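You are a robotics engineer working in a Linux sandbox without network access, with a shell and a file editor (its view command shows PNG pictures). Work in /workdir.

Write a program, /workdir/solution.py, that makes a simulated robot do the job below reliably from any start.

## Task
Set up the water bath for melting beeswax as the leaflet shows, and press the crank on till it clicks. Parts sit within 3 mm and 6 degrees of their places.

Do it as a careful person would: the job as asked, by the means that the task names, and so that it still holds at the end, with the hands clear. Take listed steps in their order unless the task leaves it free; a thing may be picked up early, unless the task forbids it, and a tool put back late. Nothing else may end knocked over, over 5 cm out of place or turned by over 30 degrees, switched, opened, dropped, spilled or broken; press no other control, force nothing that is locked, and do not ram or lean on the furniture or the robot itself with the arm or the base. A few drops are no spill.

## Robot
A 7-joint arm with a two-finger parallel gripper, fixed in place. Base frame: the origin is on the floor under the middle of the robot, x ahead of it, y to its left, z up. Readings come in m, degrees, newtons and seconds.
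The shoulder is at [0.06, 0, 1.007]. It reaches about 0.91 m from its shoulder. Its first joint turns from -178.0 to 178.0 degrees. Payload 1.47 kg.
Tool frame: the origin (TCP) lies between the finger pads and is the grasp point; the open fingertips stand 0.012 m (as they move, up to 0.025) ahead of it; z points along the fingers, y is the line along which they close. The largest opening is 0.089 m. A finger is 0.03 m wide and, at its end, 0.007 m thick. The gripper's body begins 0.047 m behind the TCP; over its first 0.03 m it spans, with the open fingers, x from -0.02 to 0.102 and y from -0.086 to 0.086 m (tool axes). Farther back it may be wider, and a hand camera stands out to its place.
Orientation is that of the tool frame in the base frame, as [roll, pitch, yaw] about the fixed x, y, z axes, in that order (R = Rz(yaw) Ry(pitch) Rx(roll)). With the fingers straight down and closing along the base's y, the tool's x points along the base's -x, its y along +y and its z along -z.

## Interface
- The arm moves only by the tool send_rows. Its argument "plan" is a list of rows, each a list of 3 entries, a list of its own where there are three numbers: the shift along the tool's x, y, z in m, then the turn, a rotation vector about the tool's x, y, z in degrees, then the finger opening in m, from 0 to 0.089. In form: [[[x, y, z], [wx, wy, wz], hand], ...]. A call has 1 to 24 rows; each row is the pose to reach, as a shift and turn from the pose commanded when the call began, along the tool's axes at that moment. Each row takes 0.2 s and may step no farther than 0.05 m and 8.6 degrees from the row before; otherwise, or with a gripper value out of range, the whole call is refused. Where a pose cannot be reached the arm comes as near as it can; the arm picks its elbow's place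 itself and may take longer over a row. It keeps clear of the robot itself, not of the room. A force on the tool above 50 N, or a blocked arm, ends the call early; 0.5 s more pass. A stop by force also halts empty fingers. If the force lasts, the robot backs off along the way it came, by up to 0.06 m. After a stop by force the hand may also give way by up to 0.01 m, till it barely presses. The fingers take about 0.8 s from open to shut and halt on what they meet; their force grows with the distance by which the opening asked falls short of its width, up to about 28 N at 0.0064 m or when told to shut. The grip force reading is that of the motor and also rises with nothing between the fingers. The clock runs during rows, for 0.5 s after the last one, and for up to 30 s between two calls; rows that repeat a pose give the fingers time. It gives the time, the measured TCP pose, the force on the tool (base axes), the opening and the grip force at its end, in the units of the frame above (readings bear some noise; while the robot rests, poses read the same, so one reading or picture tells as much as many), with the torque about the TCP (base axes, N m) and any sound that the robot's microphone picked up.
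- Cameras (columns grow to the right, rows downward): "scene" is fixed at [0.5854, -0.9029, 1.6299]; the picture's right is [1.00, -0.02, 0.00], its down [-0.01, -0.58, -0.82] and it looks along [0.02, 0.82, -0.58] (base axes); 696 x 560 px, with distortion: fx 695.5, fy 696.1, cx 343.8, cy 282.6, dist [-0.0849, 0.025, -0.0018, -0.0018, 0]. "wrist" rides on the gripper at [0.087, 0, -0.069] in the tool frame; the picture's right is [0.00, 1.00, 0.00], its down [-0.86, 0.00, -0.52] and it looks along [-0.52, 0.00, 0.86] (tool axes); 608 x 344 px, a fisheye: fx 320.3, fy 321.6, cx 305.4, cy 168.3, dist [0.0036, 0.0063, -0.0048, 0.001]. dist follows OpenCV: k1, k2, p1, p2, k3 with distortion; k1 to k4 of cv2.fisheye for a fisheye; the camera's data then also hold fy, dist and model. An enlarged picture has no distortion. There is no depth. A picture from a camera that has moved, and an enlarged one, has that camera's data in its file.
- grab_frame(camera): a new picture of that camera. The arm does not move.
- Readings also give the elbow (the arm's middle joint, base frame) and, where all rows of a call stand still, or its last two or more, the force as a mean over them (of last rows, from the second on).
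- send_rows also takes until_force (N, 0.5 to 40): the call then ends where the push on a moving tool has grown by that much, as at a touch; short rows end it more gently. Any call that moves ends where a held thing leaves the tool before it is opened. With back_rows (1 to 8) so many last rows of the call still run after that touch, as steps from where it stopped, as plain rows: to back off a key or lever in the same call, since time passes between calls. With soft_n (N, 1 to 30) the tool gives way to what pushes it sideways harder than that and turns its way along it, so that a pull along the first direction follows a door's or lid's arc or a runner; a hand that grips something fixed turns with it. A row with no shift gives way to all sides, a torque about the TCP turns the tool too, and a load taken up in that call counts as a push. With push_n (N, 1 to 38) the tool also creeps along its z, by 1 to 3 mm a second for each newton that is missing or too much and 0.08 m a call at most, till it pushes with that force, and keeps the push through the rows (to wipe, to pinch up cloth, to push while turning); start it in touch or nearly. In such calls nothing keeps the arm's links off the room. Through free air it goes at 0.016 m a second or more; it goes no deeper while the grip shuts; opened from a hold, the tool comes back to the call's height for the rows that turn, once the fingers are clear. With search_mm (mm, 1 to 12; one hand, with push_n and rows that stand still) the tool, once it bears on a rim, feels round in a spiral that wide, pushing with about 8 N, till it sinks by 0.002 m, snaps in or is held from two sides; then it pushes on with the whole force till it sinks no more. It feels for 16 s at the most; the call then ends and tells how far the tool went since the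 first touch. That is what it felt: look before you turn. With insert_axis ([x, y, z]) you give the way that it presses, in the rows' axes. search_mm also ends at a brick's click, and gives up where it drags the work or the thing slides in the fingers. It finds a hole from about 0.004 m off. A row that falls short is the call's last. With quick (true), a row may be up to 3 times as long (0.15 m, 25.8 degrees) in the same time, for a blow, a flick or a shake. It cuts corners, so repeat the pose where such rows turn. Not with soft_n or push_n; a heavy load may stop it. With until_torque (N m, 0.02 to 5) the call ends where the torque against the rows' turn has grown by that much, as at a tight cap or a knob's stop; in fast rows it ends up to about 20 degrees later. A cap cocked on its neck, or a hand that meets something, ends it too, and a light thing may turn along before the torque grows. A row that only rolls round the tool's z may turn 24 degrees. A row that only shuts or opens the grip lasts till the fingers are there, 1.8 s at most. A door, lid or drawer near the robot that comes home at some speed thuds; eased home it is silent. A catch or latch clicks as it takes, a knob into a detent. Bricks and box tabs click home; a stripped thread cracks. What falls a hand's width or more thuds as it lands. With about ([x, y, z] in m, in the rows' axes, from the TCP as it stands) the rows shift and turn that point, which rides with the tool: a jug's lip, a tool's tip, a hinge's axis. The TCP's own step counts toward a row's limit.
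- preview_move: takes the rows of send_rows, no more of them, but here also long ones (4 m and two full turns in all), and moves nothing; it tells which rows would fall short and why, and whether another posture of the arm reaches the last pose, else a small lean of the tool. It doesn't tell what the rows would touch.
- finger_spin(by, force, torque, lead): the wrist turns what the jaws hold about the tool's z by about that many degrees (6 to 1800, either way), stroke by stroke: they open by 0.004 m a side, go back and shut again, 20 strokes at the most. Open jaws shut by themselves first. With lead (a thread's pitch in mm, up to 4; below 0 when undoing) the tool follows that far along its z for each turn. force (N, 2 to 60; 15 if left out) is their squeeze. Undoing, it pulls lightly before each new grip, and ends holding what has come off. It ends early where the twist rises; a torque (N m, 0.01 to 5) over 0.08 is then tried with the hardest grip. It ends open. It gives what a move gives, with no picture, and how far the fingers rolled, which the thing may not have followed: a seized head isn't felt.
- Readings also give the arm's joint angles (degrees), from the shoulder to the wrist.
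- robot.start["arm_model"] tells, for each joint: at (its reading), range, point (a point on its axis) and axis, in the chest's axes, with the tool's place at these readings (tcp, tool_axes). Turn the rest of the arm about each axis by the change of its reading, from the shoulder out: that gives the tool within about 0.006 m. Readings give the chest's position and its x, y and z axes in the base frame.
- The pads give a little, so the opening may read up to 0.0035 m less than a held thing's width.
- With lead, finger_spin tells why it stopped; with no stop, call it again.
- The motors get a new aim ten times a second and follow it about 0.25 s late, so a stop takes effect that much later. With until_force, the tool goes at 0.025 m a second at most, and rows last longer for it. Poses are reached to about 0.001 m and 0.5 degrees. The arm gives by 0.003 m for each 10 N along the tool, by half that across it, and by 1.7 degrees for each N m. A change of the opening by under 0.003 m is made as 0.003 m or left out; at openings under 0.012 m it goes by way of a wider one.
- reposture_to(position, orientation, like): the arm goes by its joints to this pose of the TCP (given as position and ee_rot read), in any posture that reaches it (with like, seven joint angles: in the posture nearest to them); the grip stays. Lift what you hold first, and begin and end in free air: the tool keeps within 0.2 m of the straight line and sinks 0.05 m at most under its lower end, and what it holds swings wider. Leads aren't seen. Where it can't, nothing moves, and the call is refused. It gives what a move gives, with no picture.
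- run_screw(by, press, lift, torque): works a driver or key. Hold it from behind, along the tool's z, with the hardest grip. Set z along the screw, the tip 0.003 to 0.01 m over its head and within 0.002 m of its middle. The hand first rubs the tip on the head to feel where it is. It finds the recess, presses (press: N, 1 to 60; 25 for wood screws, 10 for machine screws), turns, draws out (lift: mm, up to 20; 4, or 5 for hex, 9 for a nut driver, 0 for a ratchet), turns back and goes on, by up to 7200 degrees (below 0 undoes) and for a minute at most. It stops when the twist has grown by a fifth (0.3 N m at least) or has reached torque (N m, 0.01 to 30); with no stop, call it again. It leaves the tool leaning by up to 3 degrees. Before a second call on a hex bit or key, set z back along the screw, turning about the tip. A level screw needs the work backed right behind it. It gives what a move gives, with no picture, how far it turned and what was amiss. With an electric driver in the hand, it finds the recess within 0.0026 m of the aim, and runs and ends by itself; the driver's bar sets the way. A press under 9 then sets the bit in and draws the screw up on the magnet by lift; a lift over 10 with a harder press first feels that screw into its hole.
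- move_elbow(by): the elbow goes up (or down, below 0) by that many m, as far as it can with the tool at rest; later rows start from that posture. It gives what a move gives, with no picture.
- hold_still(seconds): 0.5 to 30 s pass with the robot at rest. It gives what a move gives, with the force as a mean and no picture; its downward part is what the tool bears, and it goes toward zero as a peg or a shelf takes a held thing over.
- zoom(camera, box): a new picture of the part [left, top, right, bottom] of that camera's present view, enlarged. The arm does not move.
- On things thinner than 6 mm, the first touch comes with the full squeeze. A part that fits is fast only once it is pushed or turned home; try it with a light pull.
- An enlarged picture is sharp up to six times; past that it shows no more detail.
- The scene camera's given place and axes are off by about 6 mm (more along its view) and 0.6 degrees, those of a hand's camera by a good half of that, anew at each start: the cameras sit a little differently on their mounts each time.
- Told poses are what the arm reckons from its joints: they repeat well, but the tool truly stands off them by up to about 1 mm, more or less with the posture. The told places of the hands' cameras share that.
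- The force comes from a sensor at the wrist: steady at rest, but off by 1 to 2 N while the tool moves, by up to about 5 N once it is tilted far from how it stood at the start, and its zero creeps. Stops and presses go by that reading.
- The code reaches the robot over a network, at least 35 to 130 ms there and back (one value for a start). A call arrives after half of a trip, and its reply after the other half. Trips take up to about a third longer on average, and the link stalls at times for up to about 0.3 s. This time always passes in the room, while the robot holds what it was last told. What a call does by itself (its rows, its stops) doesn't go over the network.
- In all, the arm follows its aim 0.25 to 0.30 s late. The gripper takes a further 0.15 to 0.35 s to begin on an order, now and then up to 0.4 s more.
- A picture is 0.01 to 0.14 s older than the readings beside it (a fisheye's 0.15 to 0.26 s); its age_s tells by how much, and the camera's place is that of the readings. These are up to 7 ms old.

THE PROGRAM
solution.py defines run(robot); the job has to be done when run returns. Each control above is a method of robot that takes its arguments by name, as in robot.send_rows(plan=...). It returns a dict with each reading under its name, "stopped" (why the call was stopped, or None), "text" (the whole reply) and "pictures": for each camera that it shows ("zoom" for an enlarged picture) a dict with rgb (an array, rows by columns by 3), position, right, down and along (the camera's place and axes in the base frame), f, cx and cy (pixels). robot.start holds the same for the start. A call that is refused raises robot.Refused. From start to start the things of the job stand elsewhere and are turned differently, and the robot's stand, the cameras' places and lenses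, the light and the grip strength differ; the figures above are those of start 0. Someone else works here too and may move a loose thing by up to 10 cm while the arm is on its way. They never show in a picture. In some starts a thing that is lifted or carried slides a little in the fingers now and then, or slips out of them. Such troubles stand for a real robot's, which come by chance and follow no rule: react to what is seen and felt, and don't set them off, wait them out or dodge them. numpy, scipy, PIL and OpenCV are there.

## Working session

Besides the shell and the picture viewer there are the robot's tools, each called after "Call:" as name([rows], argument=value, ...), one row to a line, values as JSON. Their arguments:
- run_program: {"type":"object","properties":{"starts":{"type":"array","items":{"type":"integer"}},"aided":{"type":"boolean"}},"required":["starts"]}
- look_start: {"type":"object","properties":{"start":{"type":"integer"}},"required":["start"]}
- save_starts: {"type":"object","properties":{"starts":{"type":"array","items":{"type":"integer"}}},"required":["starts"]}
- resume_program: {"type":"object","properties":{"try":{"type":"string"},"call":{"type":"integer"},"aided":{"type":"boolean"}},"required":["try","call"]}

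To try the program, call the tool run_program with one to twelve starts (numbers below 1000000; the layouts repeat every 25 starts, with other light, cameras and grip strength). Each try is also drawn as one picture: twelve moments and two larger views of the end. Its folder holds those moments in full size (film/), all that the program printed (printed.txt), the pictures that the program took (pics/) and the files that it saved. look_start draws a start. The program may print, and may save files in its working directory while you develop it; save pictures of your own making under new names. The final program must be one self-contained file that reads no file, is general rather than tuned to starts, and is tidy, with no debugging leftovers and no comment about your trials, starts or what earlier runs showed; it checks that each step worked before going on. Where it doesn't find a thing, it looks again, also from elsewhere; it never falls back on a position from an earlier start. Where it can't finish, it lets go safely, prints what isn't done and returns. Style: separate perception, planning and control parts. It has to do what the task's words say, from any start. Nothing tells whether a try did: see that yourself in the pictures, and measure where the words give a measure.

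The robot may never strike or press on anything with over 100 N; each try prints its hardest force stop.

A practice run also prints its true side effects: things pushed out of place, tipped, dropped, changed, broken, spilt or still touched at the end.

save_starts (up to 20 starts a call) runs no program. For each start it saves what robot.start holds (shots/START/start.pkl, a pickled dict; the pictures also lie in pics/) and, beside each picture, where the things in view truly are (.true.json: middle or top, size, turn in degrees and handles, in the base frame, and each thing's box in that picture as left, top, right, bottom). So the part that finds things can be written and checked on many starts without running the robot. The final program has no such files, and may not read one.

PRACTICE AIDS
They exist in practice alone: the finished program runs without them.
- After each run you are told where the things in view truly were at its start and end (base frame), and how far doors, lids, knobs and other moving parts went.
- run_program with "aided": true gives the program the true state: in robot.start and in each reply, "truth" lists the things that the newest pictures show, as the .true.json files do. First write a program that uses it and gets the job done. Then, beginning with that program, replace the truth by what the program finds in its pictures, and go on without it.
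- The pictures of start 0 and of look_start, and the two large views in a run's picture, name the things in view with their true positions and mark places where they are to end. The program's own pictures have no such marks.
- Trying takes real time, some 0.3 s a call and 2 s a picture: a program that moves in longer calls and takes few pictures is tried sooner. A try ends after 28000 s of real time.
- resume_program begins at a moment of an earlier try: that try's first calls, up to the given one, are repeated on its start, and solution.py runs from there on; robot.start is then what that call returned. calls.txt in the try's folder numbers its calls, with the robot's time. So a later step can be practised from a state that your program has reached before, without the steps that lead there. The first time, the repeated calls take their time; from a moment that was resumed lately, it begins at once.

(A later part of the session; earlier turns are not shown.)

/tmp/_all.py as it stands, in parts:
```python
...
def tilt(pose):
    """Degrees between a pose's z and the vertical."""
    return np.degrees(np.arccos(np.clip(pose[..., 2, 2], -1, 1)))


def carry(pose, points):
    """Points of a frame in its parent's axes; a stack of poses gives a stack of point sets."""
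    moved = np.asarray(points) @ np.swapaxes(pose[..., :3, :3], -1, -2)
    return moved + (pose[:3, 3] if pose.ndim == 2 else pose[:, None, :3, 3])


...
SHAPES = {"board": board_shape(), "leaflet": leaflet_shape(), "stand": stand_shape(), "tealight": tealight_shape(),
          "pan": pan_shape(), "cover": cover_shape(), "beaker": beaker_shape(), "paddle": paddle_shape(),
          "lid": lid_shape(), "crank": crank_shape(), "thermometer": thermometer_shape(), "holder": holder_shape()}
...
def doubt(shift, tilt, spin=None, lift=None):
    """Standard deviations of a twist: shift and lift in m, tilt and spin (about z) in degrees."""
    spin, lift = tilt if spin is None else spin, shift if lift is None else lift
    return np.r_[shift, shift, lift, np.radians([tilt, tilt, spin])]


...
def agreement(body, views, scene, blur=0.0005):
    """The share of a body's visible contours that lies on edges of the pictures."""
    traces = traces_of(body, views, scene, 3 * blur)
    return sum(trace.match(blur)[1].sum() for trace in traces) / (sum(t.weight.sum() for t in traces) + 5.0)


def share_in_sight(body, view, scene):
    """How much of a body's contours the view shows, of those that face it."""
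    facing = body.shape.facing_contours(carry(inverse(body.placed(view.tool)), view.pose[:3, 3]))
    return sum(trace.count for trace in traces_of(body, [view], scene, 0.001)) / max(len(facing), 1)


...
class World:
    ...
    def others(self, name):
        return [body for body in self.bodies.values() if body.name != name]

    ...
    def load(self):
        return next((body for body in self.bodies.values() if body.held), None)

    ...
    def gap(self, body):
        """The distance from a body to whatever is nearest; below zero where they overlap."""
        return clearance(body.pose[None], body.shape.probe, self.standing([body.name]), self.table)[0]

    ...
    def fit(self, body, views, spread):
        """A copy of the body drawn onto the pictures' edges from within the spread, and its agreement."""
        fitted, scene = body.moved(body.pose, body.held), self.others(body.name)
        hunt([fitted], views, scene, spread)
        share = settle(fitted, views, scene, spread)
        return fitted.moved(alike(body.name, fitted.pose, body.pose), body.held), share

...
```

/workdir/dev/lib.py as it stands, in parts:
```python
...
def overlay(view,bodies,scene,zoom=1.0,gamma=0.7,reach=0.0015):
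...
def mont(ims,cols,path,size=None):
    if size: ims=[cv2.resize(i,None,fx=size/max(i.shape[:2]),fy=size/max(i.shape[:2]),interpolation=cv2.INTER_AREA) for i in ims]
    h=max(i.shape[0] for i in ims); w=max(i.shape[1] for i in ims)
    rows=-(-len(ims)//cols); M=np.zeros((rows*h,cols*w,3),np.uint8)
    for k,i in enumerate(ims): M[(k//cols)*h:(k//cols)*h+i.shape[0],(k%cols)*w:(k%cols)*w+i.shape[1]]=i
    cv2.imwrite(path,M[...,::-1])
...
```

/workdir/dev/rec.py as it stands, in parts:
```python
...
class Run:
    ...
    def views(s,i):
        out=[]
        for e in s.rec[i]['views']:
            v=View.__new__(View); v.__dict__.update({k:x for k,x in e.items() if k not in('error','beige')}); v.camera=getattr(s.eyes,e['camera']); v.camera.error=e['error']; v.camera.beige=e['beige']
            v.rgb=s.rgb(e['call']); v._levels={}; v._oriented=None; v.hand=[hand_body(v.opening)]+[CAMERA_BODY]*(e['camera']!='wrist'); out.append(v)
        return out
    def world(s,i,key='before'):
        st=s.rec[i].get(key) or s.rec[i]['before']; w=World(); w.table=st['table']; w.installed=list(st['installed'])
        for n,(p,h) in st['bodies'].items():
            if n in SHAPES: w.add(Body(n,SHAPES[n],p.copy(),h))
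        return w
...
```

```bash
cd /workdir && cat src/f_world.py; cat dev/lib.py; ls dev/cache | head -80
```

```text
# ======================================================================
# Perception: what stands where
# ======================================================================

BOARD_THICKNESS = 0.01
FIXTURES = ["board", "leaflet"]
SEATED = (0.0028, 5.0)  # how far (m, degrees) a part may be off its place
PLAY = 0.004            # how far pan and cover can shift on the stand

# The directions of a thing that usually point down while it lies on the board, where that isn't its foot.
RESTS = collections.defaultdict(lambda: [-Z], crank=[(0.09, 1, 0), (0.09, -1, 0), -Z], thermometer=[X, (1, 0, -0.3)])

# Turned so, a thing shows nearly the same edges.
LOOK_ALIKES = {"cover": frame(about(Z, 180)), "beaker": frame(about(X, 180), 0.085 * Z)}

# The least share of a thing's contours that has to lie on edges of the pictures.
LEAST_AGREEMENT = collections.defaultdict(lambda: 0.48, beaker=0.3, holder=0.4, pan=0.45, tealight=0.42)

# How a held part may be off in the tool's axes: as it was gripped, and after a slide between the pads.
GRIP_DOUBT = np.r_[0.0012, 0.0005, 0.001, np.radians([1.0, 2.0, 1.5])]
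SLIDE_DOUBT = np.r_[0.005, 0.001, 0.005, np.radians([2.0, 8.0, 3.0])]


def rest_turns(name, downs, degrees):
    """Orientations of a thing that rests in one of the given ways, turned about the vertical in steps."""
    turns = []
    for down in unit(downs):
        tip = about(X, 180) if down[2] > 0.999 else turn_onto(down, -Z)
        period = SYMMETRY[name] if abs(down[2]) > 0.999 else 360
        turns += [about(Z, yaw) @ tip for yaw in np.arange(0, max(period, 1), degrees)]
    return turns


def all_downs(name, degrees):
    """Directions all round a thing, about so far apart, of which no two are alike."""
    downs = []
    for slope in np.linspace(0, 180, int(180 / degrees) + 1):
        count = max(1, round(SYMMETRY[name] * np.sin(np.radians(slope)) / degrees))
        downs += [about(Z, SYMMETRY[name] * index / count) @ about(Y, slope) @ Z for index in range(count)]
    return downs


def align_camera(camera, bodies, views, spread):
    """Corrects a camera's mount so that its views show known bodies where they are."""
    seen = [body.moved(body.pose, body.held) for body in bodies]
    hunt(seen, views, [], spread, rounds=3)
    view = views[0]
    error = inverse(view.told) @ bodies[0].placed(view.tool) @ inverse(seen[0].placed(view.tool)) @ view.pose
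    camera.error = np.r_[error[:3, 3], rotation_vector(error[:3, :3])]


def by_camera(views):
    """The wrist camera's views and the scene camera's."""
    return [[view for view in views if view.camera.name == name] for name in ("wrist", "scene")]


def alike(name, pose, like):
    """Of the poses in which a thing looks the same, the one that is turned least from another."""
    if not SYMMETRY[name]:
        return unspun(pose, like)
    return min(spun(pose, np.arange(0, 360, SYMMETRY[name])), key=lambda turned_pose: pose_gap(turned_pose, like)[1])


class World:
    """The things on the table as far as they have been found, and which of them make up the bath so far."""

    def __init__(self):
        self.bodies, self.table, self.installed = {}, TABLE_HEIGHT, ["stand"]

    def __getitem__(self, name):
        return self.bodies[name]

    def add(self, body):
        self.bodies[body.name] = body

    def standing(self, without=()):
        return [body for body in self.bodies.values() if not body.held and body.name not in without]

    def others(self, name):
        return [body for body in self.bodies.values() if body.name != name]

    @contextlib.contextmanager
    def supposing(self, body):
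        """For a while, takes the body as being there."""
        before = self.bodies.get(body.name)
        self.add(body)
        try:
            yield body
        finally:
            del self.bodies[body.name]
            if before is not None:
                self.add(before)

    def fenced(self):
        """For a while, takes as full all the room over the board that things not yet found may fill."""
        return self.supposing(Body("fence", FENCE_SHAPE, self["board"].pose))

    @property
    def load(self):
        return next((body for body in self.bodies.values() if body.held), None)

    @property
    def landmark(self):
        """The topmost large part of the bath, by which the whole of it is tracked."""
        return [name for name in ("stand", "pan", "cover") if name in self.installed][-1]

    def update(self, body):
        """Takes over a thing's new pose; the bath goes along with its landmark, the stand only beyond the play."""
        if body.name == self.landmark:
            old = self[body.name].pose
            change = levelled(alike(body.name, body.pose, old)) @ inverse(levelled(old))
            in_play = np.linalg.norm(self.towards_axis(body.pose[:3, 3], np.inf)) < PLAY
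            for name in self.installed[1:] if in_play else self.installed:
                self[name].pose = change @ self[name].pose
        self.add(body)

    def seat(self, name):
        """Where a part belongs; the paddle lines up with the cover, and the crank with the paddle."""
        seat, parent = SEATS[name], self[SEATS[name].parent].pose
        lined_up = alike(seat.parent, parent, self["cover"].pose) if seat.parent in ("beaker", "paddle") else parent
        on_axis, origin = carry(parent, np.array([(0, 0, seat.z), (seat.x, 0, seat.z)]) * MM)
        return frame(levelled(lined_up)[:3, :3], origin + self.towards_axis(on_axis, seat.play * MM))

    def towards_axis(self, point, most):
        """The level shift that takes a point to the stand's axis, or at most so far that way."""
        shift = (self["stand"].pose[:3, 3] - point) * [1, 1, 0]
        return unit(shift) * min(np.linalg.norm(shift), most)

    def goals(self, name):
        return spun(self.seat(name), SEATS[name].turns or range(0, 360, 15))

    def nearest_goal(self, name, pose):
        if not SYMMETRY[name]:
            return unspun(self.seat(name), pose)
        return min(self.goals(name), key=lambda goal: pose_gap(goal, pose)[1])

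    def misfit(self, name):
        """By how much (m, degrees) a part is off its place."""
        body = self[name]
        goal = body.moved(self.nearest_goal(name, body.pose))
        return float(np.linalg.norm(body.centre - goal.centre)), pose_gap(body.pose, goal.pose)[1]

    def is_seated(self, name, slack=0.0):
        """Whether a part sits at its place; the crank may stand a little high, and turned any way."""
        if name == "crank":
            offset = (self[name].pose - self.seat(name))[:3, 3]
            return np.linalg.norm(offset[:2]) < 0.004 and abs(offset[2]) < 0.009 and tilt(self[name].pose) < 10
        distance, angle = self.misfit(name)
        return distance < SEATED[0] + slack and angle < SEATED[1]

    def ground(self, points):
        """The points dropped onto the board or the table."""
        local = carry(inverse(self["board"].pose), points)
        on_board = (np.abs(local[:, :2]) < self["board"].shape.high[:2]).all(1)
        return np.c_[points[:, :2], self.table + BOARD_THICKNESS * on_board]

    def stands_level(self, body):
        return not body.held and tilt(body.pose) < 5 and abs(body.pose[2, 3] - self.table - BOARD_THICKNESS) < 0.003

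    def places(self, step, near=None, radius=0.0):
        """A grid of places on and round the board, or near a point."""
        if near is None:
            grid = np.stack(np.meshgrid(np.arange(-0.44, 0.44, step), np.arange(-0.22, 0.2, step), [0.0]), -1)
            return self.ground(carry(self["board"].pose, grid.reshape(-1, 3)))
        grid = np.stack(np.meshgrid(*[np.arange(-radius, radius, step)] * 2, [0.0]), -1).reshape(-1, 3)
        return self.ground(near + grid[np.linalg.norm(grid, axis=1) < radius])

    def gap(self, body):
        """The distance from a body to whatever is nearest; below zero where they overlap."""
        return clearance(body.pose[None], body.shape.probe, self.standing([body.name]), self.table)[0]

    def spread(self, body, shift):
        """The doubt about a standing body's pose, given that about its place."""
        turn = np.degrees(shift / body.shape.radius)
        if self.stands_level(body) or body.name in ("pan", "cover") and body.name in self.installed:
            return doubt(shift, 0.1, turn, 0.0004)
        return doubt(shift, turn, lift=0.7 * shift)

    def fit(self, body, views, spread):
        """A copy of the body drawn onto the pictures' edges from within the spread, and its agreement."""
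        fitted, scene = body.moved(body.pose, body.held), self.others(body.name)
        hunt([fitted], views, scene, spread)
        share = settle(fitted, views, scene, spread)
        return fitted.moved(alike(body.name, fitted.pose, body.pose), body.held), share

    def track(self, name, views):
        """Looks for a thing close to where it is thought to be; returns whether it is there.

        As the arm may hide more from the scene camera than it seems to, a good wrist view also counts by itself."""
        body = self[name]
        spreads = ([GRIP_DOUBT, SLIDE_DOUBT, 2 * SLIDE_DOUBT] if body.held
                   else [self.spread(body, 0.0012), self.spread(body, 0.005)])
        fits = [self.fit(body, views, spread) for spread in spreads]
        fitted, share = fits[np.argmax([share - 0.04 * index for index, (_, share) in enumerate(fits)])]
        if self.is_credible(fitted, share):
            self.update(fitted)
            return True
        close_ups = [view for view in by_camera(views)[0] if share_in_sight(body, view, self.others(name)) > 0.25]
        return 0 < len(close_ups) < len(views) and self.track(name, close_ups)

    def track_spin(self, name, views):
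        """Takes over a thing's turn about its own axis where the views clearly show one."""
        fits = [self.fit(self[name], views, doubt(0.001, 0.5, spin, 0.0004)) for spin in (1, 10, 25)]
        fitted, share = fits[np.argmax([share - 0.03 * index for index, (_, share) in enumerate(fits)])]
        if self.is_credible(fitted, share):
            self.update(fitted)

    def is_credible(self, body, share):
        """Whether a fit agrees well enough with the pictures and, if the thing is loose, rests on something."""
        is_loose = not body.held and body.name not in self.installed
        return share > LEAST_AGREEMENT[body.name] and not (is_loose and abs(self.gap(body)) > 0.0045)

    def seems_moved(self, name, views):
        """Whether the views show a thing's place without the thing."""
        body, scene = self[name], self.others(name)
        views = [view for view in views if share_in_sight(body, view, scene) > 0.5]
        if not views:
            return False
        return settle(body.moved(body.pose), views, scene, self.spread(body, 0.001)) < LEAST_AGREEMENT[name]

    def match_load(self, names, views):
        """Fits the held part and the named things together, so that they are right as against each other."""
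        free = [(self.load, GRIP_DOUBT)] + [(self[name], self.spread(self[name], 0.0007)) for name in names]
        before = [body.pose for body, _ in free]
        adjust(free, [], views, list(self.bodies.values()), [], FINE_BLURS)
        for (body, _), pose in zip(free, before):
            body.pose = alike(body.name, body.pose, pose)

    def guesses(self, name, places, degrees):
        """Sets of poses that a thing may be in: at rest as usual, on its way into its seat, and heaped on anything."""
        shape, middle = SHAPES[name], self["board"].centre
        yield Relief(middle, self.ground, []).lay(shape, rest_turns(name, RESTS[name], degrees), places)
        if name in SEATS and SEATS[name].parent in set(self.installed) & set(self.bodies):
            heights = np.arange(0, SEATS[name].depth + 6, 4)
            shifts = [spot for z in heights for spot in grid_of((-4, 0, 4), (-4, 0, 4), z)]
            seats = spun(self.seat(name), np.arange(0, max(SYMMETRY[name], 1), degrees))
            yield np.concatenate([shifted(seats, shift) for shift in np.array(shifts) * MM])
        if name in SEATS:
            turns = rest_turns(name, all_downs(name, max(degrees, 12)), max(degrees, 12))
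            relief = Relief(middle, self.ground, self.standing([name, *FIXTURES]))
            yield relief.lay(shape, turns, places, 0.002 + 0.08 * shape.radius)

    def find(self, name, views, near=None, radius=0.0, thorough=False):
        """Searches the views for a thing that isn't in the hand; returns its body or None.

        Unusual poses are tried only by a thorough search, and only till one fits beyond doubt."""
        shape, surveys = SHAPES[name], [Survey(view, self.others(name)) for view in views]
        step = float(np.clip(shape.radius / 6, 0.005, 0.009))
        degrees, found = min(15.0, np.degrees(1.3 * step / shape.radius)), []
        for index, poses in enumerate(self.guesses(name, self.places(step, near, radius), degrees)):
            lean = 7.0 if shape.radius < 0.05 else 5.0 if index else 1.0
            for pose in scan(shape, poses, surveys, step, doubt(0.5 * step, lean, 0.5 * degrees, 0.003)):
                for guess in [pose, pose @ LOOK_ALIKES[name]] if name in LOOK_ALIKES else [pose]:
                    body, share = self.fit(Body(name, shape, guess), views, doubt(0.0015, 0.5 * lean, 0.15 * degrees))
                    share -= 0.06 * (min(angle_between(down, -body.pose[2, :3]) for down in RESTS[name]) > 20)
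                    if self.is_credible(body, share):
                        rating = rate_poses(shape, guess[None], surveys, 0.22 * step)[0]
                        found.append((share + 0.3 * rating, share, body))
            if not thorough or any(share > LEAST_AGREEMENT[name] + 0.2 for _, share, _ in found):
                break
        return max(found, key=lambda item: item[0])[2] if found else None

    def find_bath(self, views):
        """Searches the views for the stand near its last place and moves the bath there; returns whether it could."""
        rest = copy.copy(self)
        rest.bodies = {name: body for name, body in self.bodies.items() if name not in self.installed}
        stand, old = rest.find("stand", views, self["stand"].centre, 0.13), self["stand"].pose
        if stand is None:
            return False
        self.set_down(stand)
        for name in self.installed:
            self[name].pose = alike("stand", stand.pose, old) @ inverse(old) @ self[name].pose
        return self.track(self.landmark, views)

    def set_down(self, body):
        """Stands a body that is all but level exactly on the board."""
        if self.stands_level(body):
            top = [[*body.centre[:2], self.table + BOARD_THICKNESS]]
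            body.pose = resting(body.shape, levelled(body.pose)[:3, :3], np.array(top))[0]

    def calibrate(self, eyes, views):
        """Works out both cameras' true mounts from views of the fingers and the board."""
        board = self["board"]
        wrist, scene = by_camera(views)
        align_camera(eyes.wrist, [hand_body(wrist[0].opening)], wrist, doubt(0.004, 0.02))
        hunt([board], wrist, [], doubt(0.012, 0.02, 1.0, 0.005), rounds=3)
        align_camera(eyes.scene, [board], scene, doubt(0.012, 0.4, 1.0, 0.008))
        self.refine(eyes, views, ["board"], [0.002, 0.0015, 0.001, 0.001])
        self.level_board(board.centre[2] + BOARD_THICKNESS / 2)
        eyes.wrist.beige, eyes.scene.beige = board_colour(board, wrist), board_colour(board, scene)

    def recalibrate(self, eyes, views):
        """Works the mounts out anew from the things found, which tell more than the flat board does."""
        (wrist, scene), things = by_camera(views), self.standing(FIXTURES)
        for body in things:
            self.add(self.fit(body, wrist, doubt(0.0015, 1.0))[0])
        self.refine(eyes, wrist, [body.name for body in things], FINE_BLURS)
        for view in scene:
            view.slip = np.zeros(6)
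        align_camera(eyes.scene, self.standing(["leaflet"]), scene, doubt(0.004, 0.6))
        self.refine(eyes, views, [body.name for body in things], (0.0015,) + FINE_BLURS)
        if "stand" in self.bodies:
            self.level_board(self["stand"].pose[2, 3])

    def refine(self, eyes, views, names, blurs):
        """Adjusts the cameras of the views and the named things together."""
        free = [(self[name], doubt(0.005, 0.1 if name == "board" else 2, 1)) for name in names]
        hand = hand_body(next(view.opening for view in views if view.camera is eyes.wrist))
        adjust(free, [hand], views, self.standing(), list({view.camera: None for view in views}), blurs)

    def level_board(self, top):
        """Lays the board flat with its top at that height; the leaflet stands behind it."""
        board = self["board"]
        self.table = top - BOARD_THICKNESS
        board.pose = levelled(frame(board.pose[:3, :3], [*board.centre[:2], self.table]))
        self.add(Body("leaflet", SHAPES["leaflet"], board.pose @ frame(origin=0.1945 * Y)))
import sys,pickle,glob,time
src=''.join(open(f).read() for f in sorted(glob.glob('/workdir/src/*.py')))
open('/tmp/_all.py','w').write(src)
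exec(compile(src,'/tmp/_all.py','exec'))
np.set_printoptions(precision=4,suppress=True,linewidth=160)
def overlay(view,bodies,scene,zoom=1.0,gamma=0.7,reach=0.0015):
    im=(255*(view.rgb/255.)**gamma).astype(np.uint8)
    im=cv2.resize(im,None,fx=zoom,fy=zoom,interpolation=cv2.INTER_CUBIC if zoom>1 else cv2.INTER_AREA)
    for b in bodies:
        for t in traces_of(b,[view],scene,reach):
            o,tr=t.match(0.0005)
            for p,w in zip(t.pixels,tr/t.weight):
                cv2.circle(im,tuple(np.rint(((p+0.5)*zoom-0.5)*8).astype(int)),9,(0,255,0) if w>0.4 else (255,0,255),-1,cv2.LINE_AA,3)
    return im
def mont(ims,cols,path,size=None):
    if size: ims=[cv2.resize(i,None,fx=size/max(i.shape[:2]),fy=size/max(i.shape[:2]),interpolation=cv2.INTER_AREA) for i in ims]
    h=max(i.shape[0] for i in ims); w=max(i.shape[1] for i in ims)
    rows=-(-len(ims)//cols); M=np.zeros((rows*h,cols*w,3),np.uint8)
    for k,i in enumerate(ims): M[(k//cols)*h:(k//cols)*h+i.shape[0],(k%cols)*w:(k%cols)*w+i.shape[1]]=i
    cv2.imwrite(path,M[...,::-1])
NAMES={'warmer stand':'stand','unlit tea light':'tealight','oblong water pan':'pan','red pan cover':'cover','melting beaker':'beaker','stirring paddle':'paddle','beaker lid':'lid','dial thermometer':'thermometer','stirring crank':'crank','holder':'holder','thermometer holder':'holder','beige prep board':'board','water bath leaflet':'leaflet'}
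routes0.pkl
routes1.pkl
routes11.pkl
routes12.pkl
routes16.pkl
routes2.pkl
routes3.pkl
routes7.pkl
world0.pkl
world1.pkl
world10.pkl
world11.pkl
world12.pkl
world16.pkl
world2.pkl
world21.pkl
world3.pkl
world4.pkl
world5.pkl
world6.pkl
world7.pkl
world8.pkl
world9.pkl
```

```bash
cd /workdir && grep -v '^   \|^  #' runs/024_start71/log.txt | grep -B12 -A8 "beaker isn't" | cut -c1-170; grep -v '^   \|^  #' runs/024_start71/log.txt | grep -B2 -A4 "seems moved" | cut -c1-170;  grep -v '^   \|^  #' runs/024_start41/log.txt | grep -B2 -A4 "seems moved" | cut -c1-170
```

```text
== install pan done at call 127; misfit [0.8, 0.9] true paddle [] off axis [-0.4, -0.3]
[27] plan cover direct=True lean 0/0 w28 cost 1.1 grip [-57.0, -0.0, 39.3] 0.7s
[28] track cover True d[0.5, 0.3, -0.2] r[-0.0, -0.1, -0.0] agree [0.75, 0.76]  0.3s
[29] track cover(held) True d[0.1, 0.7, -0.1] r[-0.0, 0.1, 0.0] agree [0.72, 0.79]  0.4s
[30] track cover(held) True d[0.4, 0.4, -0.7] r[-0.0, 0.2, 0.0] agree [0.67, 0.69]  0.5s
[31] track pan True d[-0.5, -0.0, 0.3] r[-0.0, -0.0, -0.1] agree [0.72, 0.67]  0.2s
[32] match cover d[-0.2, -0.1, -0.0] r[0.0, 0.0, -0.0] [0.66, 0.7] stand d[-0.7, 0.1, -0.1] r[0.0, -0.1, 0.1] [0.6, 0.69] pan d[-0.1, 0.1, -0.1] r[-0.0, -0.0, 0.0] [0.73,
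lowered to 1.1
[33] track cover True d[0.1, 0.1, -0.6] r[-0.4, 0.1, -0.1] agree [0.66, 0.73]  0.4s
== install cover done at call 156; misfit [1.2, 0.3] true paddle [] off axis [1.0, 0.2]
[35] find beaker 9 None 16.6s
[36] find beaker 9 None 17.6s
!! Trouble the beaker isn't to be seen
[37] find beaker 9 ([494.4, 470.3, 767.1], 89.0, 0.44) 15.8s
[38] seems moved beaker
[39] find beaker 4 None 9.7s
[40] find beaker 9 ([494.2, 469.8, 767.3], 89.3, 0.45) 16.4s
[41] plan beaker direct=True lean 21/75 w54 cost 2.5 grip [-10.3, 0.0, 80.4] 1.1s
[42] track beaker True d[0.1, 0.8, 0.7] r[-0.8, 0.1, 0.0] agree [0.63, 0.5]  0.5s
[43] track beaker(held) True d[0.2, 0.0, 0.4] r[-0.0, -0.2, -0.1] agree [0.67, 0.52]  0.8s
[44] track beaker(held) True d[-0.3, -0.1, 0.4] r[0.0, 0.1, 0.1] agree [0.71, 0.58]  0.9s
!! Trouble the beaker isn't to be seen
[37] find beaker 9 ([494.4, 470.3, 767.1], 89.0, 0.44) 15.8s
[38] seems moved beaker
[39] find beaker 4 None 9.7s
[40] find beaker 9 ([494.2, 469.8, 767.3], 89.3, 0.45) 16.4s
[41] plan beaker direct=True lean 21/75 w54 cost 2.5 grip [-10.3, 0.0, 80.4] 1.1s
[42] track beaker True d[0.1, 0.8, 0.7] r[-0.8, 0.1, 0.0] agree [0.63, 0.5]  0.5s
[35] track cover True d[-0.9, -0.2, -0.2] r[-0.1, 0.0, -0.3] agree [0.77, 0.74]  0.4s
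== install cover done at call 161; misfit [0.7, 0.2] true paddle [] off axis [-0.0, -0.2]
[37] seems moved thermometer
[38] find thermometer 4 ([820.1, -80.5, 783.2], 179.3, 0.75) 5.1s
[39] plan beaker direct=True lean 0/0 w54 cost 0.0 grip [0.0, -0.0, 80.5] 0.3s
[40] track beaker True d[0.0, 0.2, -0.6] r[-0.0, -0.1, 0.0] agree [0.75, 0.65]  0.5s
[41] track beaker(held) True d[0.1, 0.4, 0.4] r[-0.6, -0.1, 0.0] agree [0.76, 0.63]  0.7s
```

```bash
cd /workdir && cat > /tmp/a.py <<'E'
exec(open('/workdir/dev/rec.py').read().split("if __name__")[0])
for d in ('024_start41','024_start66'):
    R=Run(d)
    for i,r in enumerate(R.rec[:45]):
        st=(r.get('after') or r['before'])['bodies']
        if 'thermometer' in st and (r['name']=='thermometer' or r['kind']=='done'):
            p=st['thermometer'][0]; print(d,i,r['kind'],r['name'],np.round(carry(p,SHAPES['thermometer'].centre)*1000,1),round(tilt(p),1))
R=Run('024_start41')
ims=R.ims(37,'before')+R.ims(38,'before')
print([ (i,r['name'],r['ok']) for i,r in enumerate(R.rec) if r['kind']=='find'])
mont(ims,4,'/workdir/pics/a.png',400)
R=Run('024_start71')
print([ (i,r['name'],r['ok'],len(r['views'])) for i,r in enumerate(R.rec) if r['kind']=='find'])
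E
python3 /tmp/a.py; python3 - <<'E'
import json,glob
for f in glob.glob('/workdir/shots/16/**/*.true.json',recursive=True):
    d=json.load(open(f)); d=d['things'] if isinstance(d,dict) else d
    for t in d:
        if 'thermo' in t['name']: print(t)
E
```

```text
024_start41 18 done tealight [829.8 -92.2 787.6] 152.9
024_start41 26 done pan [829.8 -92.2 787.6] 152.9
024_start41 36 done cover [829.8 -92.2 787.6] 152.9
024_start41 37 moved thermometer [829.8 -92.2 787.6] 152.9
024_start66 18 done tealight [830.9 -91.6 788. ] 153.0
024_start66 28 done pan [830.9 -91.6 788. ] 153.0
024_start66 38 done cover [830.9 -91.6 788. ] 153.0
024_start66 39 moved thermometer [830.9 -91.6 788. ] 153.0
[(0, 'stand', True), (1, 'cover', True), (2, 'tealight', True), (3, 'lid', True), (4, 'pan', True), (5, 'paddle', True), (6, 'crank', True), (7, 'holder', True), (8, 'beaker', True), (9, 'thermometer', False), (10, 'thermometer', True), (38, 'thermometer', True)]
[(0, 'stand', True, 10), (1, 'cover', True, 10), (2, 'tealight', True, 10), (3, 'lid', True, 10), (4, 'pan', True, 10), (5, 'paddle', True, 10), (6, 'crank', True, 10), (7, 'holder', True, 10), (8, 'beaker', False, 10), (9, 'thermometer', True, 10), (10, 'beaker', False, 19), (35, 'beaker', False, 9), (36, 'beaker', False, 9), (37, 'beaker', True, 9), (39, 'beaker', False, 4), (40, 'beaker', True, 9), (69, 'crank', True, 4), (71, 'crank', True, 4), (73, 'crank', True, 4), (75, 'crank', True, 4), (77, 'crank', True, 4)]
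{'name': 'dial thermometer', 'centre': [0.83, -0.092, 0.788], 'size': [0.035, 0.035, 0.066], 'yaw': -117.0, 'tilt': 153, 'foot_top_z': [0.747, 0.828], 'box': [197, 289, 231, 332]}
{'name': 'thermometer holder', 'centre': [0.756, -0.118, 0.778], 'size': [0.06, 0.06, 0.055], 'yaw': -46.0, 'tilt': 0, 'foot_top_z': [0.75, 0.805], 'box': [189, 254, 210, 281]}
{'name': 'dial thermometer', 'centre': [0.83, -0.092, 0.788], 'size': [0.035, 0.035, 0.066], 'yaw': -117.0, 'tilt': 153, 'foot_top_z': [0.747, 0.828], 'box': [413, 423, 436, 450]}
{'name': 'thermometer holder', 'centre': [0.756, -0.118, 0.778], 'size': [0.06, 0.06, 0.055], 'yaw': -46.0, 'tilt': 0, 'foot_top_z': [0.75, 0.805], 'box': [356, 413, 394, 456]}
```

View /workdir/pics/a.png

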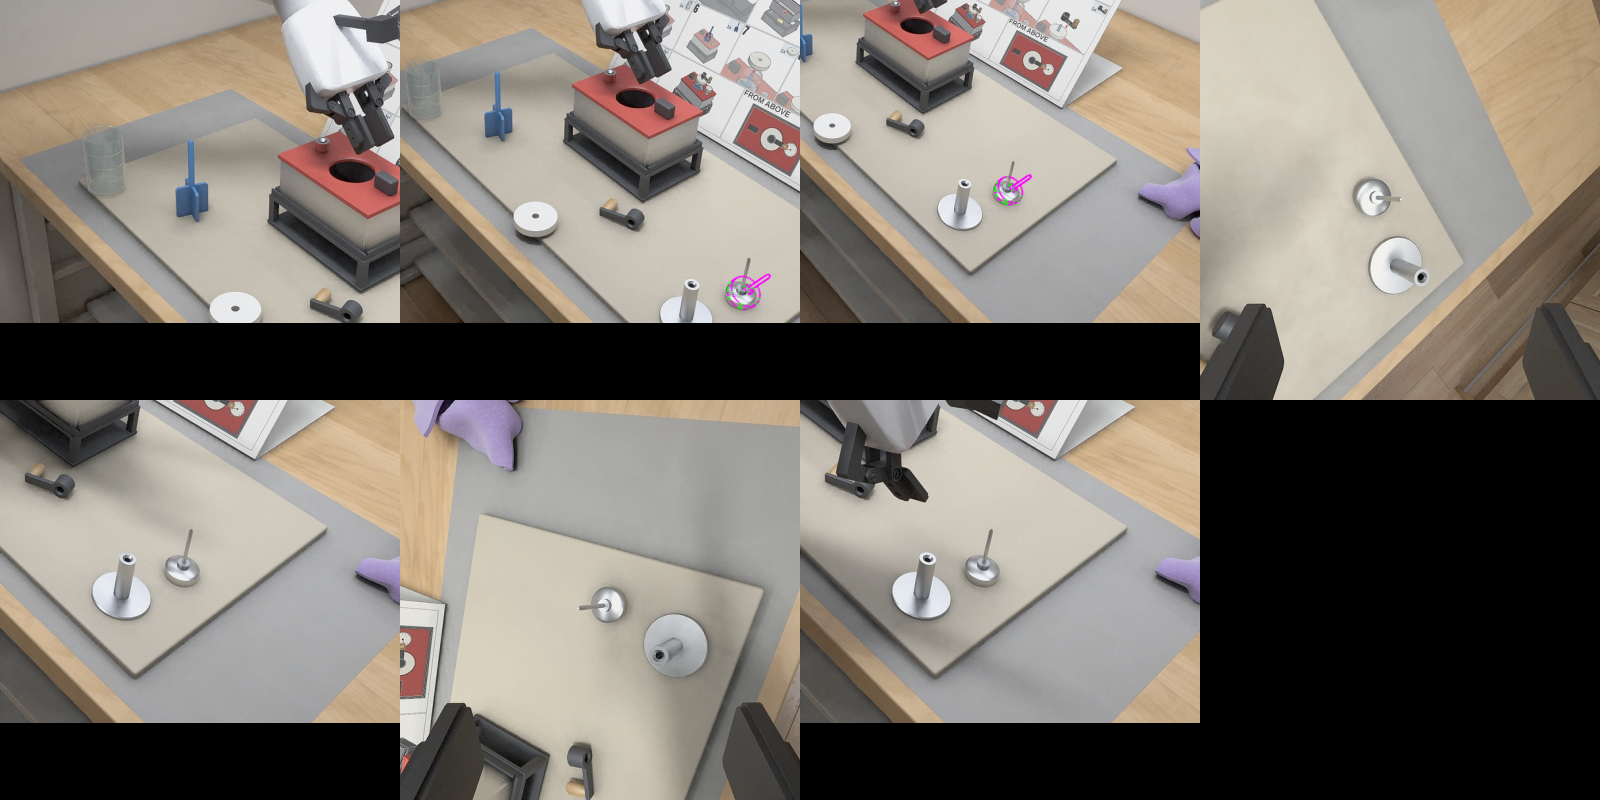

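```bash
cd /workdir && cat src/e_scan.py; cat > /tmp/a.py <<'E'
exec(open('/workdir/dev/rec.py').read().split("if __name__")[0])
R=Run('024_start71')
true=R.world(42,'after')['beaker']
for i in (8,10,35,36,37,39,40):
    w=R.world(i); vs=R.views(i)
    b,share=w.fit(true,vs,doubt(0.001,1))
    print(i,round(share,2),[(v.camera.name[0],round(share_in_sight(b,v,w.others('beaker')),2),round(agreement(b,[v],w.others('beaker')),2)) for v in vs if share_in_sight(b,v,w.others('beaker'))>0.05],w.gap(b))
vs=R.views(10); w=R.world(10)
ims=[overlay(v,[true],list(w.bodies.values())) for v in vs if share_in_sight(true,v,w.others('beaker'))>0.05]
mont(ims,4,'/workdir/pics/a.png',450)
E
python3 /tmp/a.py
```

```text
# ======================================================================
# Perception: searching pictures for a thing whose pose is unknown
# ======================================================================

# How well a pixel fits a colour, from its brightness, redness and yellowness as against the board's.
COLOURS = {
    "red": lambda light, red, yellow: ramp(red, 0.2, 0.45),
    "blue": lambda light, red, yellow: ramp(-yellow, 0.15, 0.35),
    "yellow": lambda light, red, yellow: ramp(yellow, 0.08, 0.2) * ramp(-red, -0.25, -0.15),
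    "white": lambda light, red, yellow: ramp(light, -0.25, 0.0) * ramp(-yellow, 0.02, 0.06),
    "dark": lambda light, red, yellow: ramp(-light, 0.25, 0.5) * ramp(-abs(red + 0.03), -0.2, -0.1),
    "wood": lambda light, red, yellow: ramp(red, 0.04, 0.12) * ramp(yellow, 0.0, 0.08),
    "plain": lambda light, red, yellow: (ramp(-yellow, -0.06, 0.05) * ramp(yellow, -0.35, -0.22)
                                         * ramp(-red, -0.2, -0.1)),
}


class Survey:
    """A view made ready for rating many poses at once; what is known already is blanked out."""

    def __init__(self, view, known):
        self.view, self.eye = view, view.pose[:3, 3]
        self.projection = (np.array([[view.focus, 0, view.middle[0]], [0, view.focus, view.middle[1]], [0, 0, 1]])
                           @ inverse(view.pose)[:3]).astype(np.float32)
        self.depth = np.zeros(view.rgb.shape[:2], np.float32)
        self.depth[3:-3, 3:-3] = np.inf
        self.unexplained = np.ones(view.rgb.shape[:2], np.uint8)
        for body in [*known, *view.hand]:
            self._blank(body)
        for pixel, depth in zip(*view.project(view.links)):
            if depth > 0.05:
                cv2.circle(self.depth, pixel.astype(int).tolist(), int(LINK_SHADOW * view.focus / depth), 0, -1)
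        self._edges, self._colours = {}, {}

    def _blank(self, body):
        """Notes from what depth on the body hides things, and strikes out its own edges."""
        view, pose = self.view, body.placed(self.view.tool)
        for solid in body.shape.solids if not body.shape.clear else ():
            pixels, depth = view.project(carry(pose, solid.corners))
            if (depth > 0.02).sum() > 2:
                cover = np.full_like(self.depth, np.inf)
                outline = cv2.convexHull(pixels[depth > 0.02].clip(-9999, 9999).astype(np.int32))
                cv2.fillConvexPoly(cover, outline, float(depth.max()))
                self.depth = np.minimum(self.depth, cover)
        rows = body.shape.facing_contours(carry(inverse(pose), self.eye))
        half = 0.005 if body.shape.radius > 0.2 else 0.002
        ends, depth = view.project(carry(pose, rows[:, None, :3] + rows[:, None, 3:6] * [[-half], [half]]))
        cv2.polylines(self.unexplained, list(np.rint(ends[depth.min(1) > 0.02]).astype(np.int32)), False, 0, 5)

    def edges(self, halvings):
        """For each direction, how strong an edge runs that way near each cell of a coarser grid."""
        if halvings not in self._edges:
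            maps = self.view.oriented_edges() * self.unexplained
            for _ in range(halvings):
                maps = maps[:, :maps.shape[1] // 2 * 2, :maps.shape[2] // 2 * 2]
                maps = np.maximum(maps[:, ::2], maps[:, 1::2])
                maps = np.maximum(maps[:, :, ::2], maps[:, :, 1::2])
            maps = np.stack([cv2.blur(cv2.dilate(m.astype(np.float32), None), (3, 3)) for m in maps])
            self._edges[halvings] = (maps - 0.5 * np.roll(maps, DIRECTIONS // 2, 0)).clip(0, None) / 255
        return self._edges[halvings]

    def colour(self, name):
        if name not in self._colours:
            channels = np.moveaxis(self.view.level(1)[0] - self.view.camera.beige, -1, 0)
            self._colours[name] = cv2.blur(cv2.dilate(COLOURS[name](*channels).astype(np.float32), None), (3, 3))
        return self._colours[name]

    def _cells(self, points):
        """Rows and columns of points in homogeneous picture coordinates (along axis 1), and which are in sight."""
        depth = np.maximum(points[:, 2], 1e-3)
        row, column = ((points[:, i] / depth + 0.5).clip(0, self.view.size[i] - 1).astype(np.int32) for i in (1, 0))
        return row, column, depth < self.depth[row, column]

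    def sees(self, middles, radius):
        """Which of the balls reach into the picture."""
        column, row, depth = self.projection[:, :3] @ middles.T + self.projection[:, 3:]
        (width, height), rim = self.view.size, 0.7 * radius * self.view.focus
        return ((depth > 0.05) & (column > -rim) & (row > -rim)
                & (column < width * depth + rim) & (row < height * depth + rim))

    def colour_evidence(self, shape, poses):
        """For each pose, the summed fit of the colour spots and how many of them are in sight."""
        matrices = (self.projection @ poses).reshape(-1, 4)
        fit, count = np.zeros((2, len(poses)))
        for name, spots in shape.spots.items():
            spots = np.c_[spots, np.ones(len(spots))].astype(np.float32)
            row, column, free = self._cells((matrices @ spots.T).reshape(len(poses), 3, -1))
            if name in shape.facing:
                free &= ((poses[:, :3, :3] @ shape.facing[name]) * (self.eye - poses[:, :3, 3])).sum(1)[:, None] > 0
            fit += (self.colour(name)[row >> 1, column >> 1] * free).sum(1)
            count += free.sum(1)
        return fit, count

    def edge_evidence(self, shape, poses, tolerance, stride):
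        """For each pose, the summed edge strength under the contour points and how many of them are in sight."""
        matrices = self.projection @ poses
        blur_pixels = tolerance * self.view.focus / abs(matrices[:, 2, 3].mean())
        halvings = int(np.clip(np.rint(np.log2(blur_pixels / 1.5)), 0, 5))
        towards = np.einsum("nij,ni->nj", poses[:, :3, :3], self.eye - poses[:, :3, 3]) - shape.centre
        codes, which = np.unique(np.rint(unit(towards) * 4 + 4).astype(int) @ [81, 9, 1], return_inverse=True)
        sketches = np.stack([shape.sketch((code // 81 - 4, code // 9 % 9 - 4, code % 9 - 4)) for code in codes])
        rows = np.ascontiguousarray(np.swapaxes(sketches[:, ::stride, :6], 1, 2), np.float32)[which]
        points, along = matrices[..., :3] @ rows[:, :3] + matrices[..., 3:], matrices[..., :3] @ rows[:, 3:]
        tangent = along[:, :2] * points[:, 2:] - points[:, :2] * along[:, 2:]
        direction = np.rint(np.arctan2(tangent[:, 1], tangent[:, 0]) * (DIRECTIONS / np.pi)).astype(np.int32)
        (row, column, free), maps = self._cells(points), self.edges(halvings)
        strength = maps[direction % DIRECTIONS, np.minimum(row >> halvings, maps.shape[1] - 1),
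                        np.minimum(column >> halvings, maps.shape[2] - 1)]
        return (strength * free).sum(1) * stride, free.sum(1) * stride


def rate_poses(shape, poses, surveys, tolerance, stride=1):
    """How well each pose fits the pictures, from 0 to 1: first by colour and then, where that fits, by edges."""
    if len(poses) > 10000:
        return np.concatenate([rate_poses(shape, batch, surveys, tolerance, stride)
                               for batch in np.array_split(poses, len(poses) // 5000)])
    poses = poses.astype(np.float32)
    middles = poses[:, :3, :3] @ shape.centre + poses[:, :3, 3]
    sights = [(survey, np.flatnonzero(survey.sees(middles, shape.radius))) for survey in surveys]
    colour, edges = np.zeros((2, 2, len(poses)))
    for survey, seen in sights:
        if len(seen):
            colour[:, seen] += survey.colour_evidence(shape, poses[seen])
    colour = colour[0] / (colour[1] + 0.5)
    for survey, seen in sights:
        seen = seen[colour[seen] > 0.2]
        if len(seen):
            edges[:, seen] += survey.edge_evidence(shape, poses[seen], tolerance, stride)
    return edges[0] / (edges[1] + 30) * (0.5 + 0.5 * colour)


def distinct(shape, poses, ratings, count, apart):
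    """Indices of the best poses that differ from one another by more than a turn about the shape's own axis."""
    points = [Z * shape.low[2], Z * shape.high[2], shape.centre, *shape.spots.get("dark", [])[:1]]
    marks = carry(poses, np.array(points))
    chosen, ratings = [], ratings.copy()
    while len(chosen) < count and ratings.max() > 0:
        chosen.append(ratings.argmax())
        ratings[np.linalg.norm(marks - marks[chosen[-1]], axis=2).max(1) < apart] = 0
    return chosen


def polish(shape, pose, surveys, spread, tolerances):
    """Random local search from a coarse pose; returns the best pose and its rating."""
    random, seeds = np.random.default_rng(0), pose[None]
    for tolerance in tolerances:
        poses = seeds[random.integers(len(seeds), size=400)]
        twists = random.normal(size=(400, 6)) * spread * tolerance / tolerances[0]
        twists[0] = 0
        middles = carry(poses, shape.centre[None])[:, 0] + twists[:, :3]
        poses[:, :3, :3] = rotation(twists[:, 3:]) @ poses[:, :3, :3]
        poses[:, :3, 3] = middles - poses[:, :3, :3] @ shape.centre
        ratings = rate_poses(shape, poses, surveys, tolerance)
        seeds = poses[np.argsort(-ratings)[:6]]
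    return seeds[0], ratings.max()


def resting(shape, turn, places):
    """Poses of a shape that lies, turned so, with its middle over each of the places."""
    return frames(turn, places - turn @ shape.centre * [1, 1, 0] - Z * (shape.corners @ turn[2]).min())


class Relief:
    """How high the table and the things on it stand, as a map."""

    CELL, CELLS = 0.004, 400

    def __init__(self, middle, ground, bodies):
        self.corner = middle[:2] - self.CELL * self.CELLS / 2
        cells = np.moveaxis(np.indices((self.CELLS, self.CELLS)), 0, -1).reshape(-1, 2)
        self.heights = ground(np.c_[self.corner + self.CELL * cells, np.zeros(len(cells))])[:, 2].astype(np.float32)
        for body in bodies:
            skin = carry(body.pose, body.shape.skin(0.7 * self.CELL))
            np.maximum.at(self.heights, self._index(skin[:, :2] - self.corner), skin[:, 2])

    def _index(self, offsets):
        return np.rint(offsets / self.CELL).astype(np.int32) @ np.array([self.CELLS, 1], np.int32)

    def lay(self, shape, turns, places, slack=np.inf):
        """The poses of a shape, turned in these ways and let down over the places, where it is held up all round.

        slack (m) is by how much a support may be too low or too far in."""
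        spacing = max(self.CELL, shape.radius / 8)
        skin, rim = shape.skin(spacing), np.ones((int(spacing / self.CELL),) * 2)
        heights = cv2.dilate(self.heights.reshape(self.CELLS, -1), rim).ravel()
        sides, cells = about(Z, np.arange(0, 360, 45)[:, None])[:, :2, 0], self._index(places[:, :2] - self.corner)
        poses = []
        for turn in turns:
            points = ((skin - shape.mass_centre) @ turn.T).astype(np.float32)
            points = points[points[:, 2].argsort()]
            points = points[np.unique(np.rint(points[:, :2] / spacing) @ [1000, 1], return_index=True)[1]]
            lifts = heights.take(cells[:, None] + self._index(points[:, :2]), mode="clip") - points[:, 2]
            lift = lifts.max(1, keepdims=True)
            firm = ((lifts > lift - slack) @ (points[:, :2] @ sides.T > -slack).astype(np.float32)).all(1)
            poses.append(frames(turn, np.c_[places[firm, :2], lift[firm]] - turn @ shape.mass_centre).astype("f4"))
        return np.concatenate(poses)


def scan(shape, poses, surveys, step, spread, count=14):
    """The likeliest of many coarse poses, polished."""
    poses = poses[np.argsort(-rate_poses(shape, poses, surveys, step, 3))[:max(500, len(poses) // 30)]]
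    poses = poses[distinct(shape, poses, rate_poses(shape, poses, surveys, 0.8 * step), count, 2 * step)]
    if not len(poses):
        return []
    tolerances = step * np.array([0.8, 0.6, 0.45, 0.3, 0.22])
    poses = frames(rotation(rotation_vector(poses[:, :3, :3])), poses[:, :3, 3])
    poses, ratings = map(np.array, zip(*[polish(shape, pose, surveys, spread, tolerances) for pose in poses]))
    return poses[distinct(shape, poses, ratings * (ratings > 0.65 * ratings.max()), 5, 0.006)]


TABLE_HEIGHT = 0.74


def find_board(view):
    """The board, or None: the oblong that is yellower inside than outside all along its rim."""
    rim = rectangle(330, 160, 10, spacing=45.0)
    outward = 0.016 * np.cross(rim[:, 3:6], Z)
    places = np.array([(x, y, TABLE_HEIGHT) for x in np.arange(0.1, 0.95, 0.012) for y in np.arange(-0.8, 0.8, 0.012)
                       if 0.35 < np.hypot(x, y) < 0.95], np.float32)
    yellow, best = np.ascontiguousarray(view.level(1)[0][..., 2]), (0.0, None)
    for turn in (about(Z, degrees) for degrees in range(0, 180, 3)):
        inner, outer = (sample(yellow, view.project(places[:, None] + (rim[:, :3] + shift) @ turn.T)[0] / 2)
                        for shift in (-outward, outward))
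        alike = np.abs(inner - np.median(inner, axis=1, keepdims=True)) < 0.05
        shares = (ramp(inner - outer, 0.015, 0.05) * alike).mean(1)
        if shares.max() > best[0]:
            best = shares.max(), frame(turn, places[shares.argmax()])
    share, pose = best
    if share < 0.3:
        return None
    if pose[:3, 1] @ pose[:3, 3] < 0:
        pose = pose @ frame(about(Z, 180))
    board = Body("board", SHAPES["board"], pose)
    hunt([board], [view], [], doubt(0.008, 0.2, 1.5, 0.003))
    return board


def board_colour(board, views):
    """The board's colour as the camera of these views sees it."""
    spots = carry(board.pose, np.array(grid_of(range(-300, 301, 20), range(-140, 141, 20), 10)) * MM)
    pixels = [(view, view.project(spots)[0]) for view in views]
    return np.median(np.vstack([sample(view.level(1)[0], at / 2)[view.inside(at)] for view, at in pixels]), axis=0)
8 0.38 [('w', 0.73, np.float64(0.56)), ('w', 0.22, np.float64(0.22)), ('s', 0.25, np.float64(0.09)), ('w', 0.23, np.float64(0.22))] 0.0007766081351620047
10 0.33 [('w', 0.73, np.float64(0.53)), ('w', 0.22, np.float64(0.22)), ('s', 0.24, np.float64(0.09)), ('w', 0.23, np.float64(0.21)), ('w', 0.57, np.float64(0.36)), ('s', 1.0, np.float64(0.26))] 0.00013454969582116227
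35 0.41 [('w', 0.76, np.float64(0.5)), ('w', 0.28, np.float64(0.3)), ('s', 0.19, np.float64(0.09))] -0.0005379099065347948
36 0.3 [('w', 0.59, np.float64(0.43)), ('s', 0.98, np.float64(0.23))] -2.125684562170882e-05
37 0.44 [('w', 0.76, np.float64(0.48)), ('w', 0.27, np.float64(0.27)), ('s', 1.0, np.float64(0.45))] -0.0001568574124857225
39 0.35 [('w', 0.89, np.float64(0.38)), ('s', 1.0, np.float64(0.43)), ('w', 0.98, np.float64(0.45)), ('s', 0.99, np.float64(0.16))] 0.00043340738472497087
40 0.45 [('w', 0.76, np.float64(0.49)), ('w', 0.25, np.float64(0.22)), ('s', 1.0, np.float64(0.46))] -0.0004103559667154588
```

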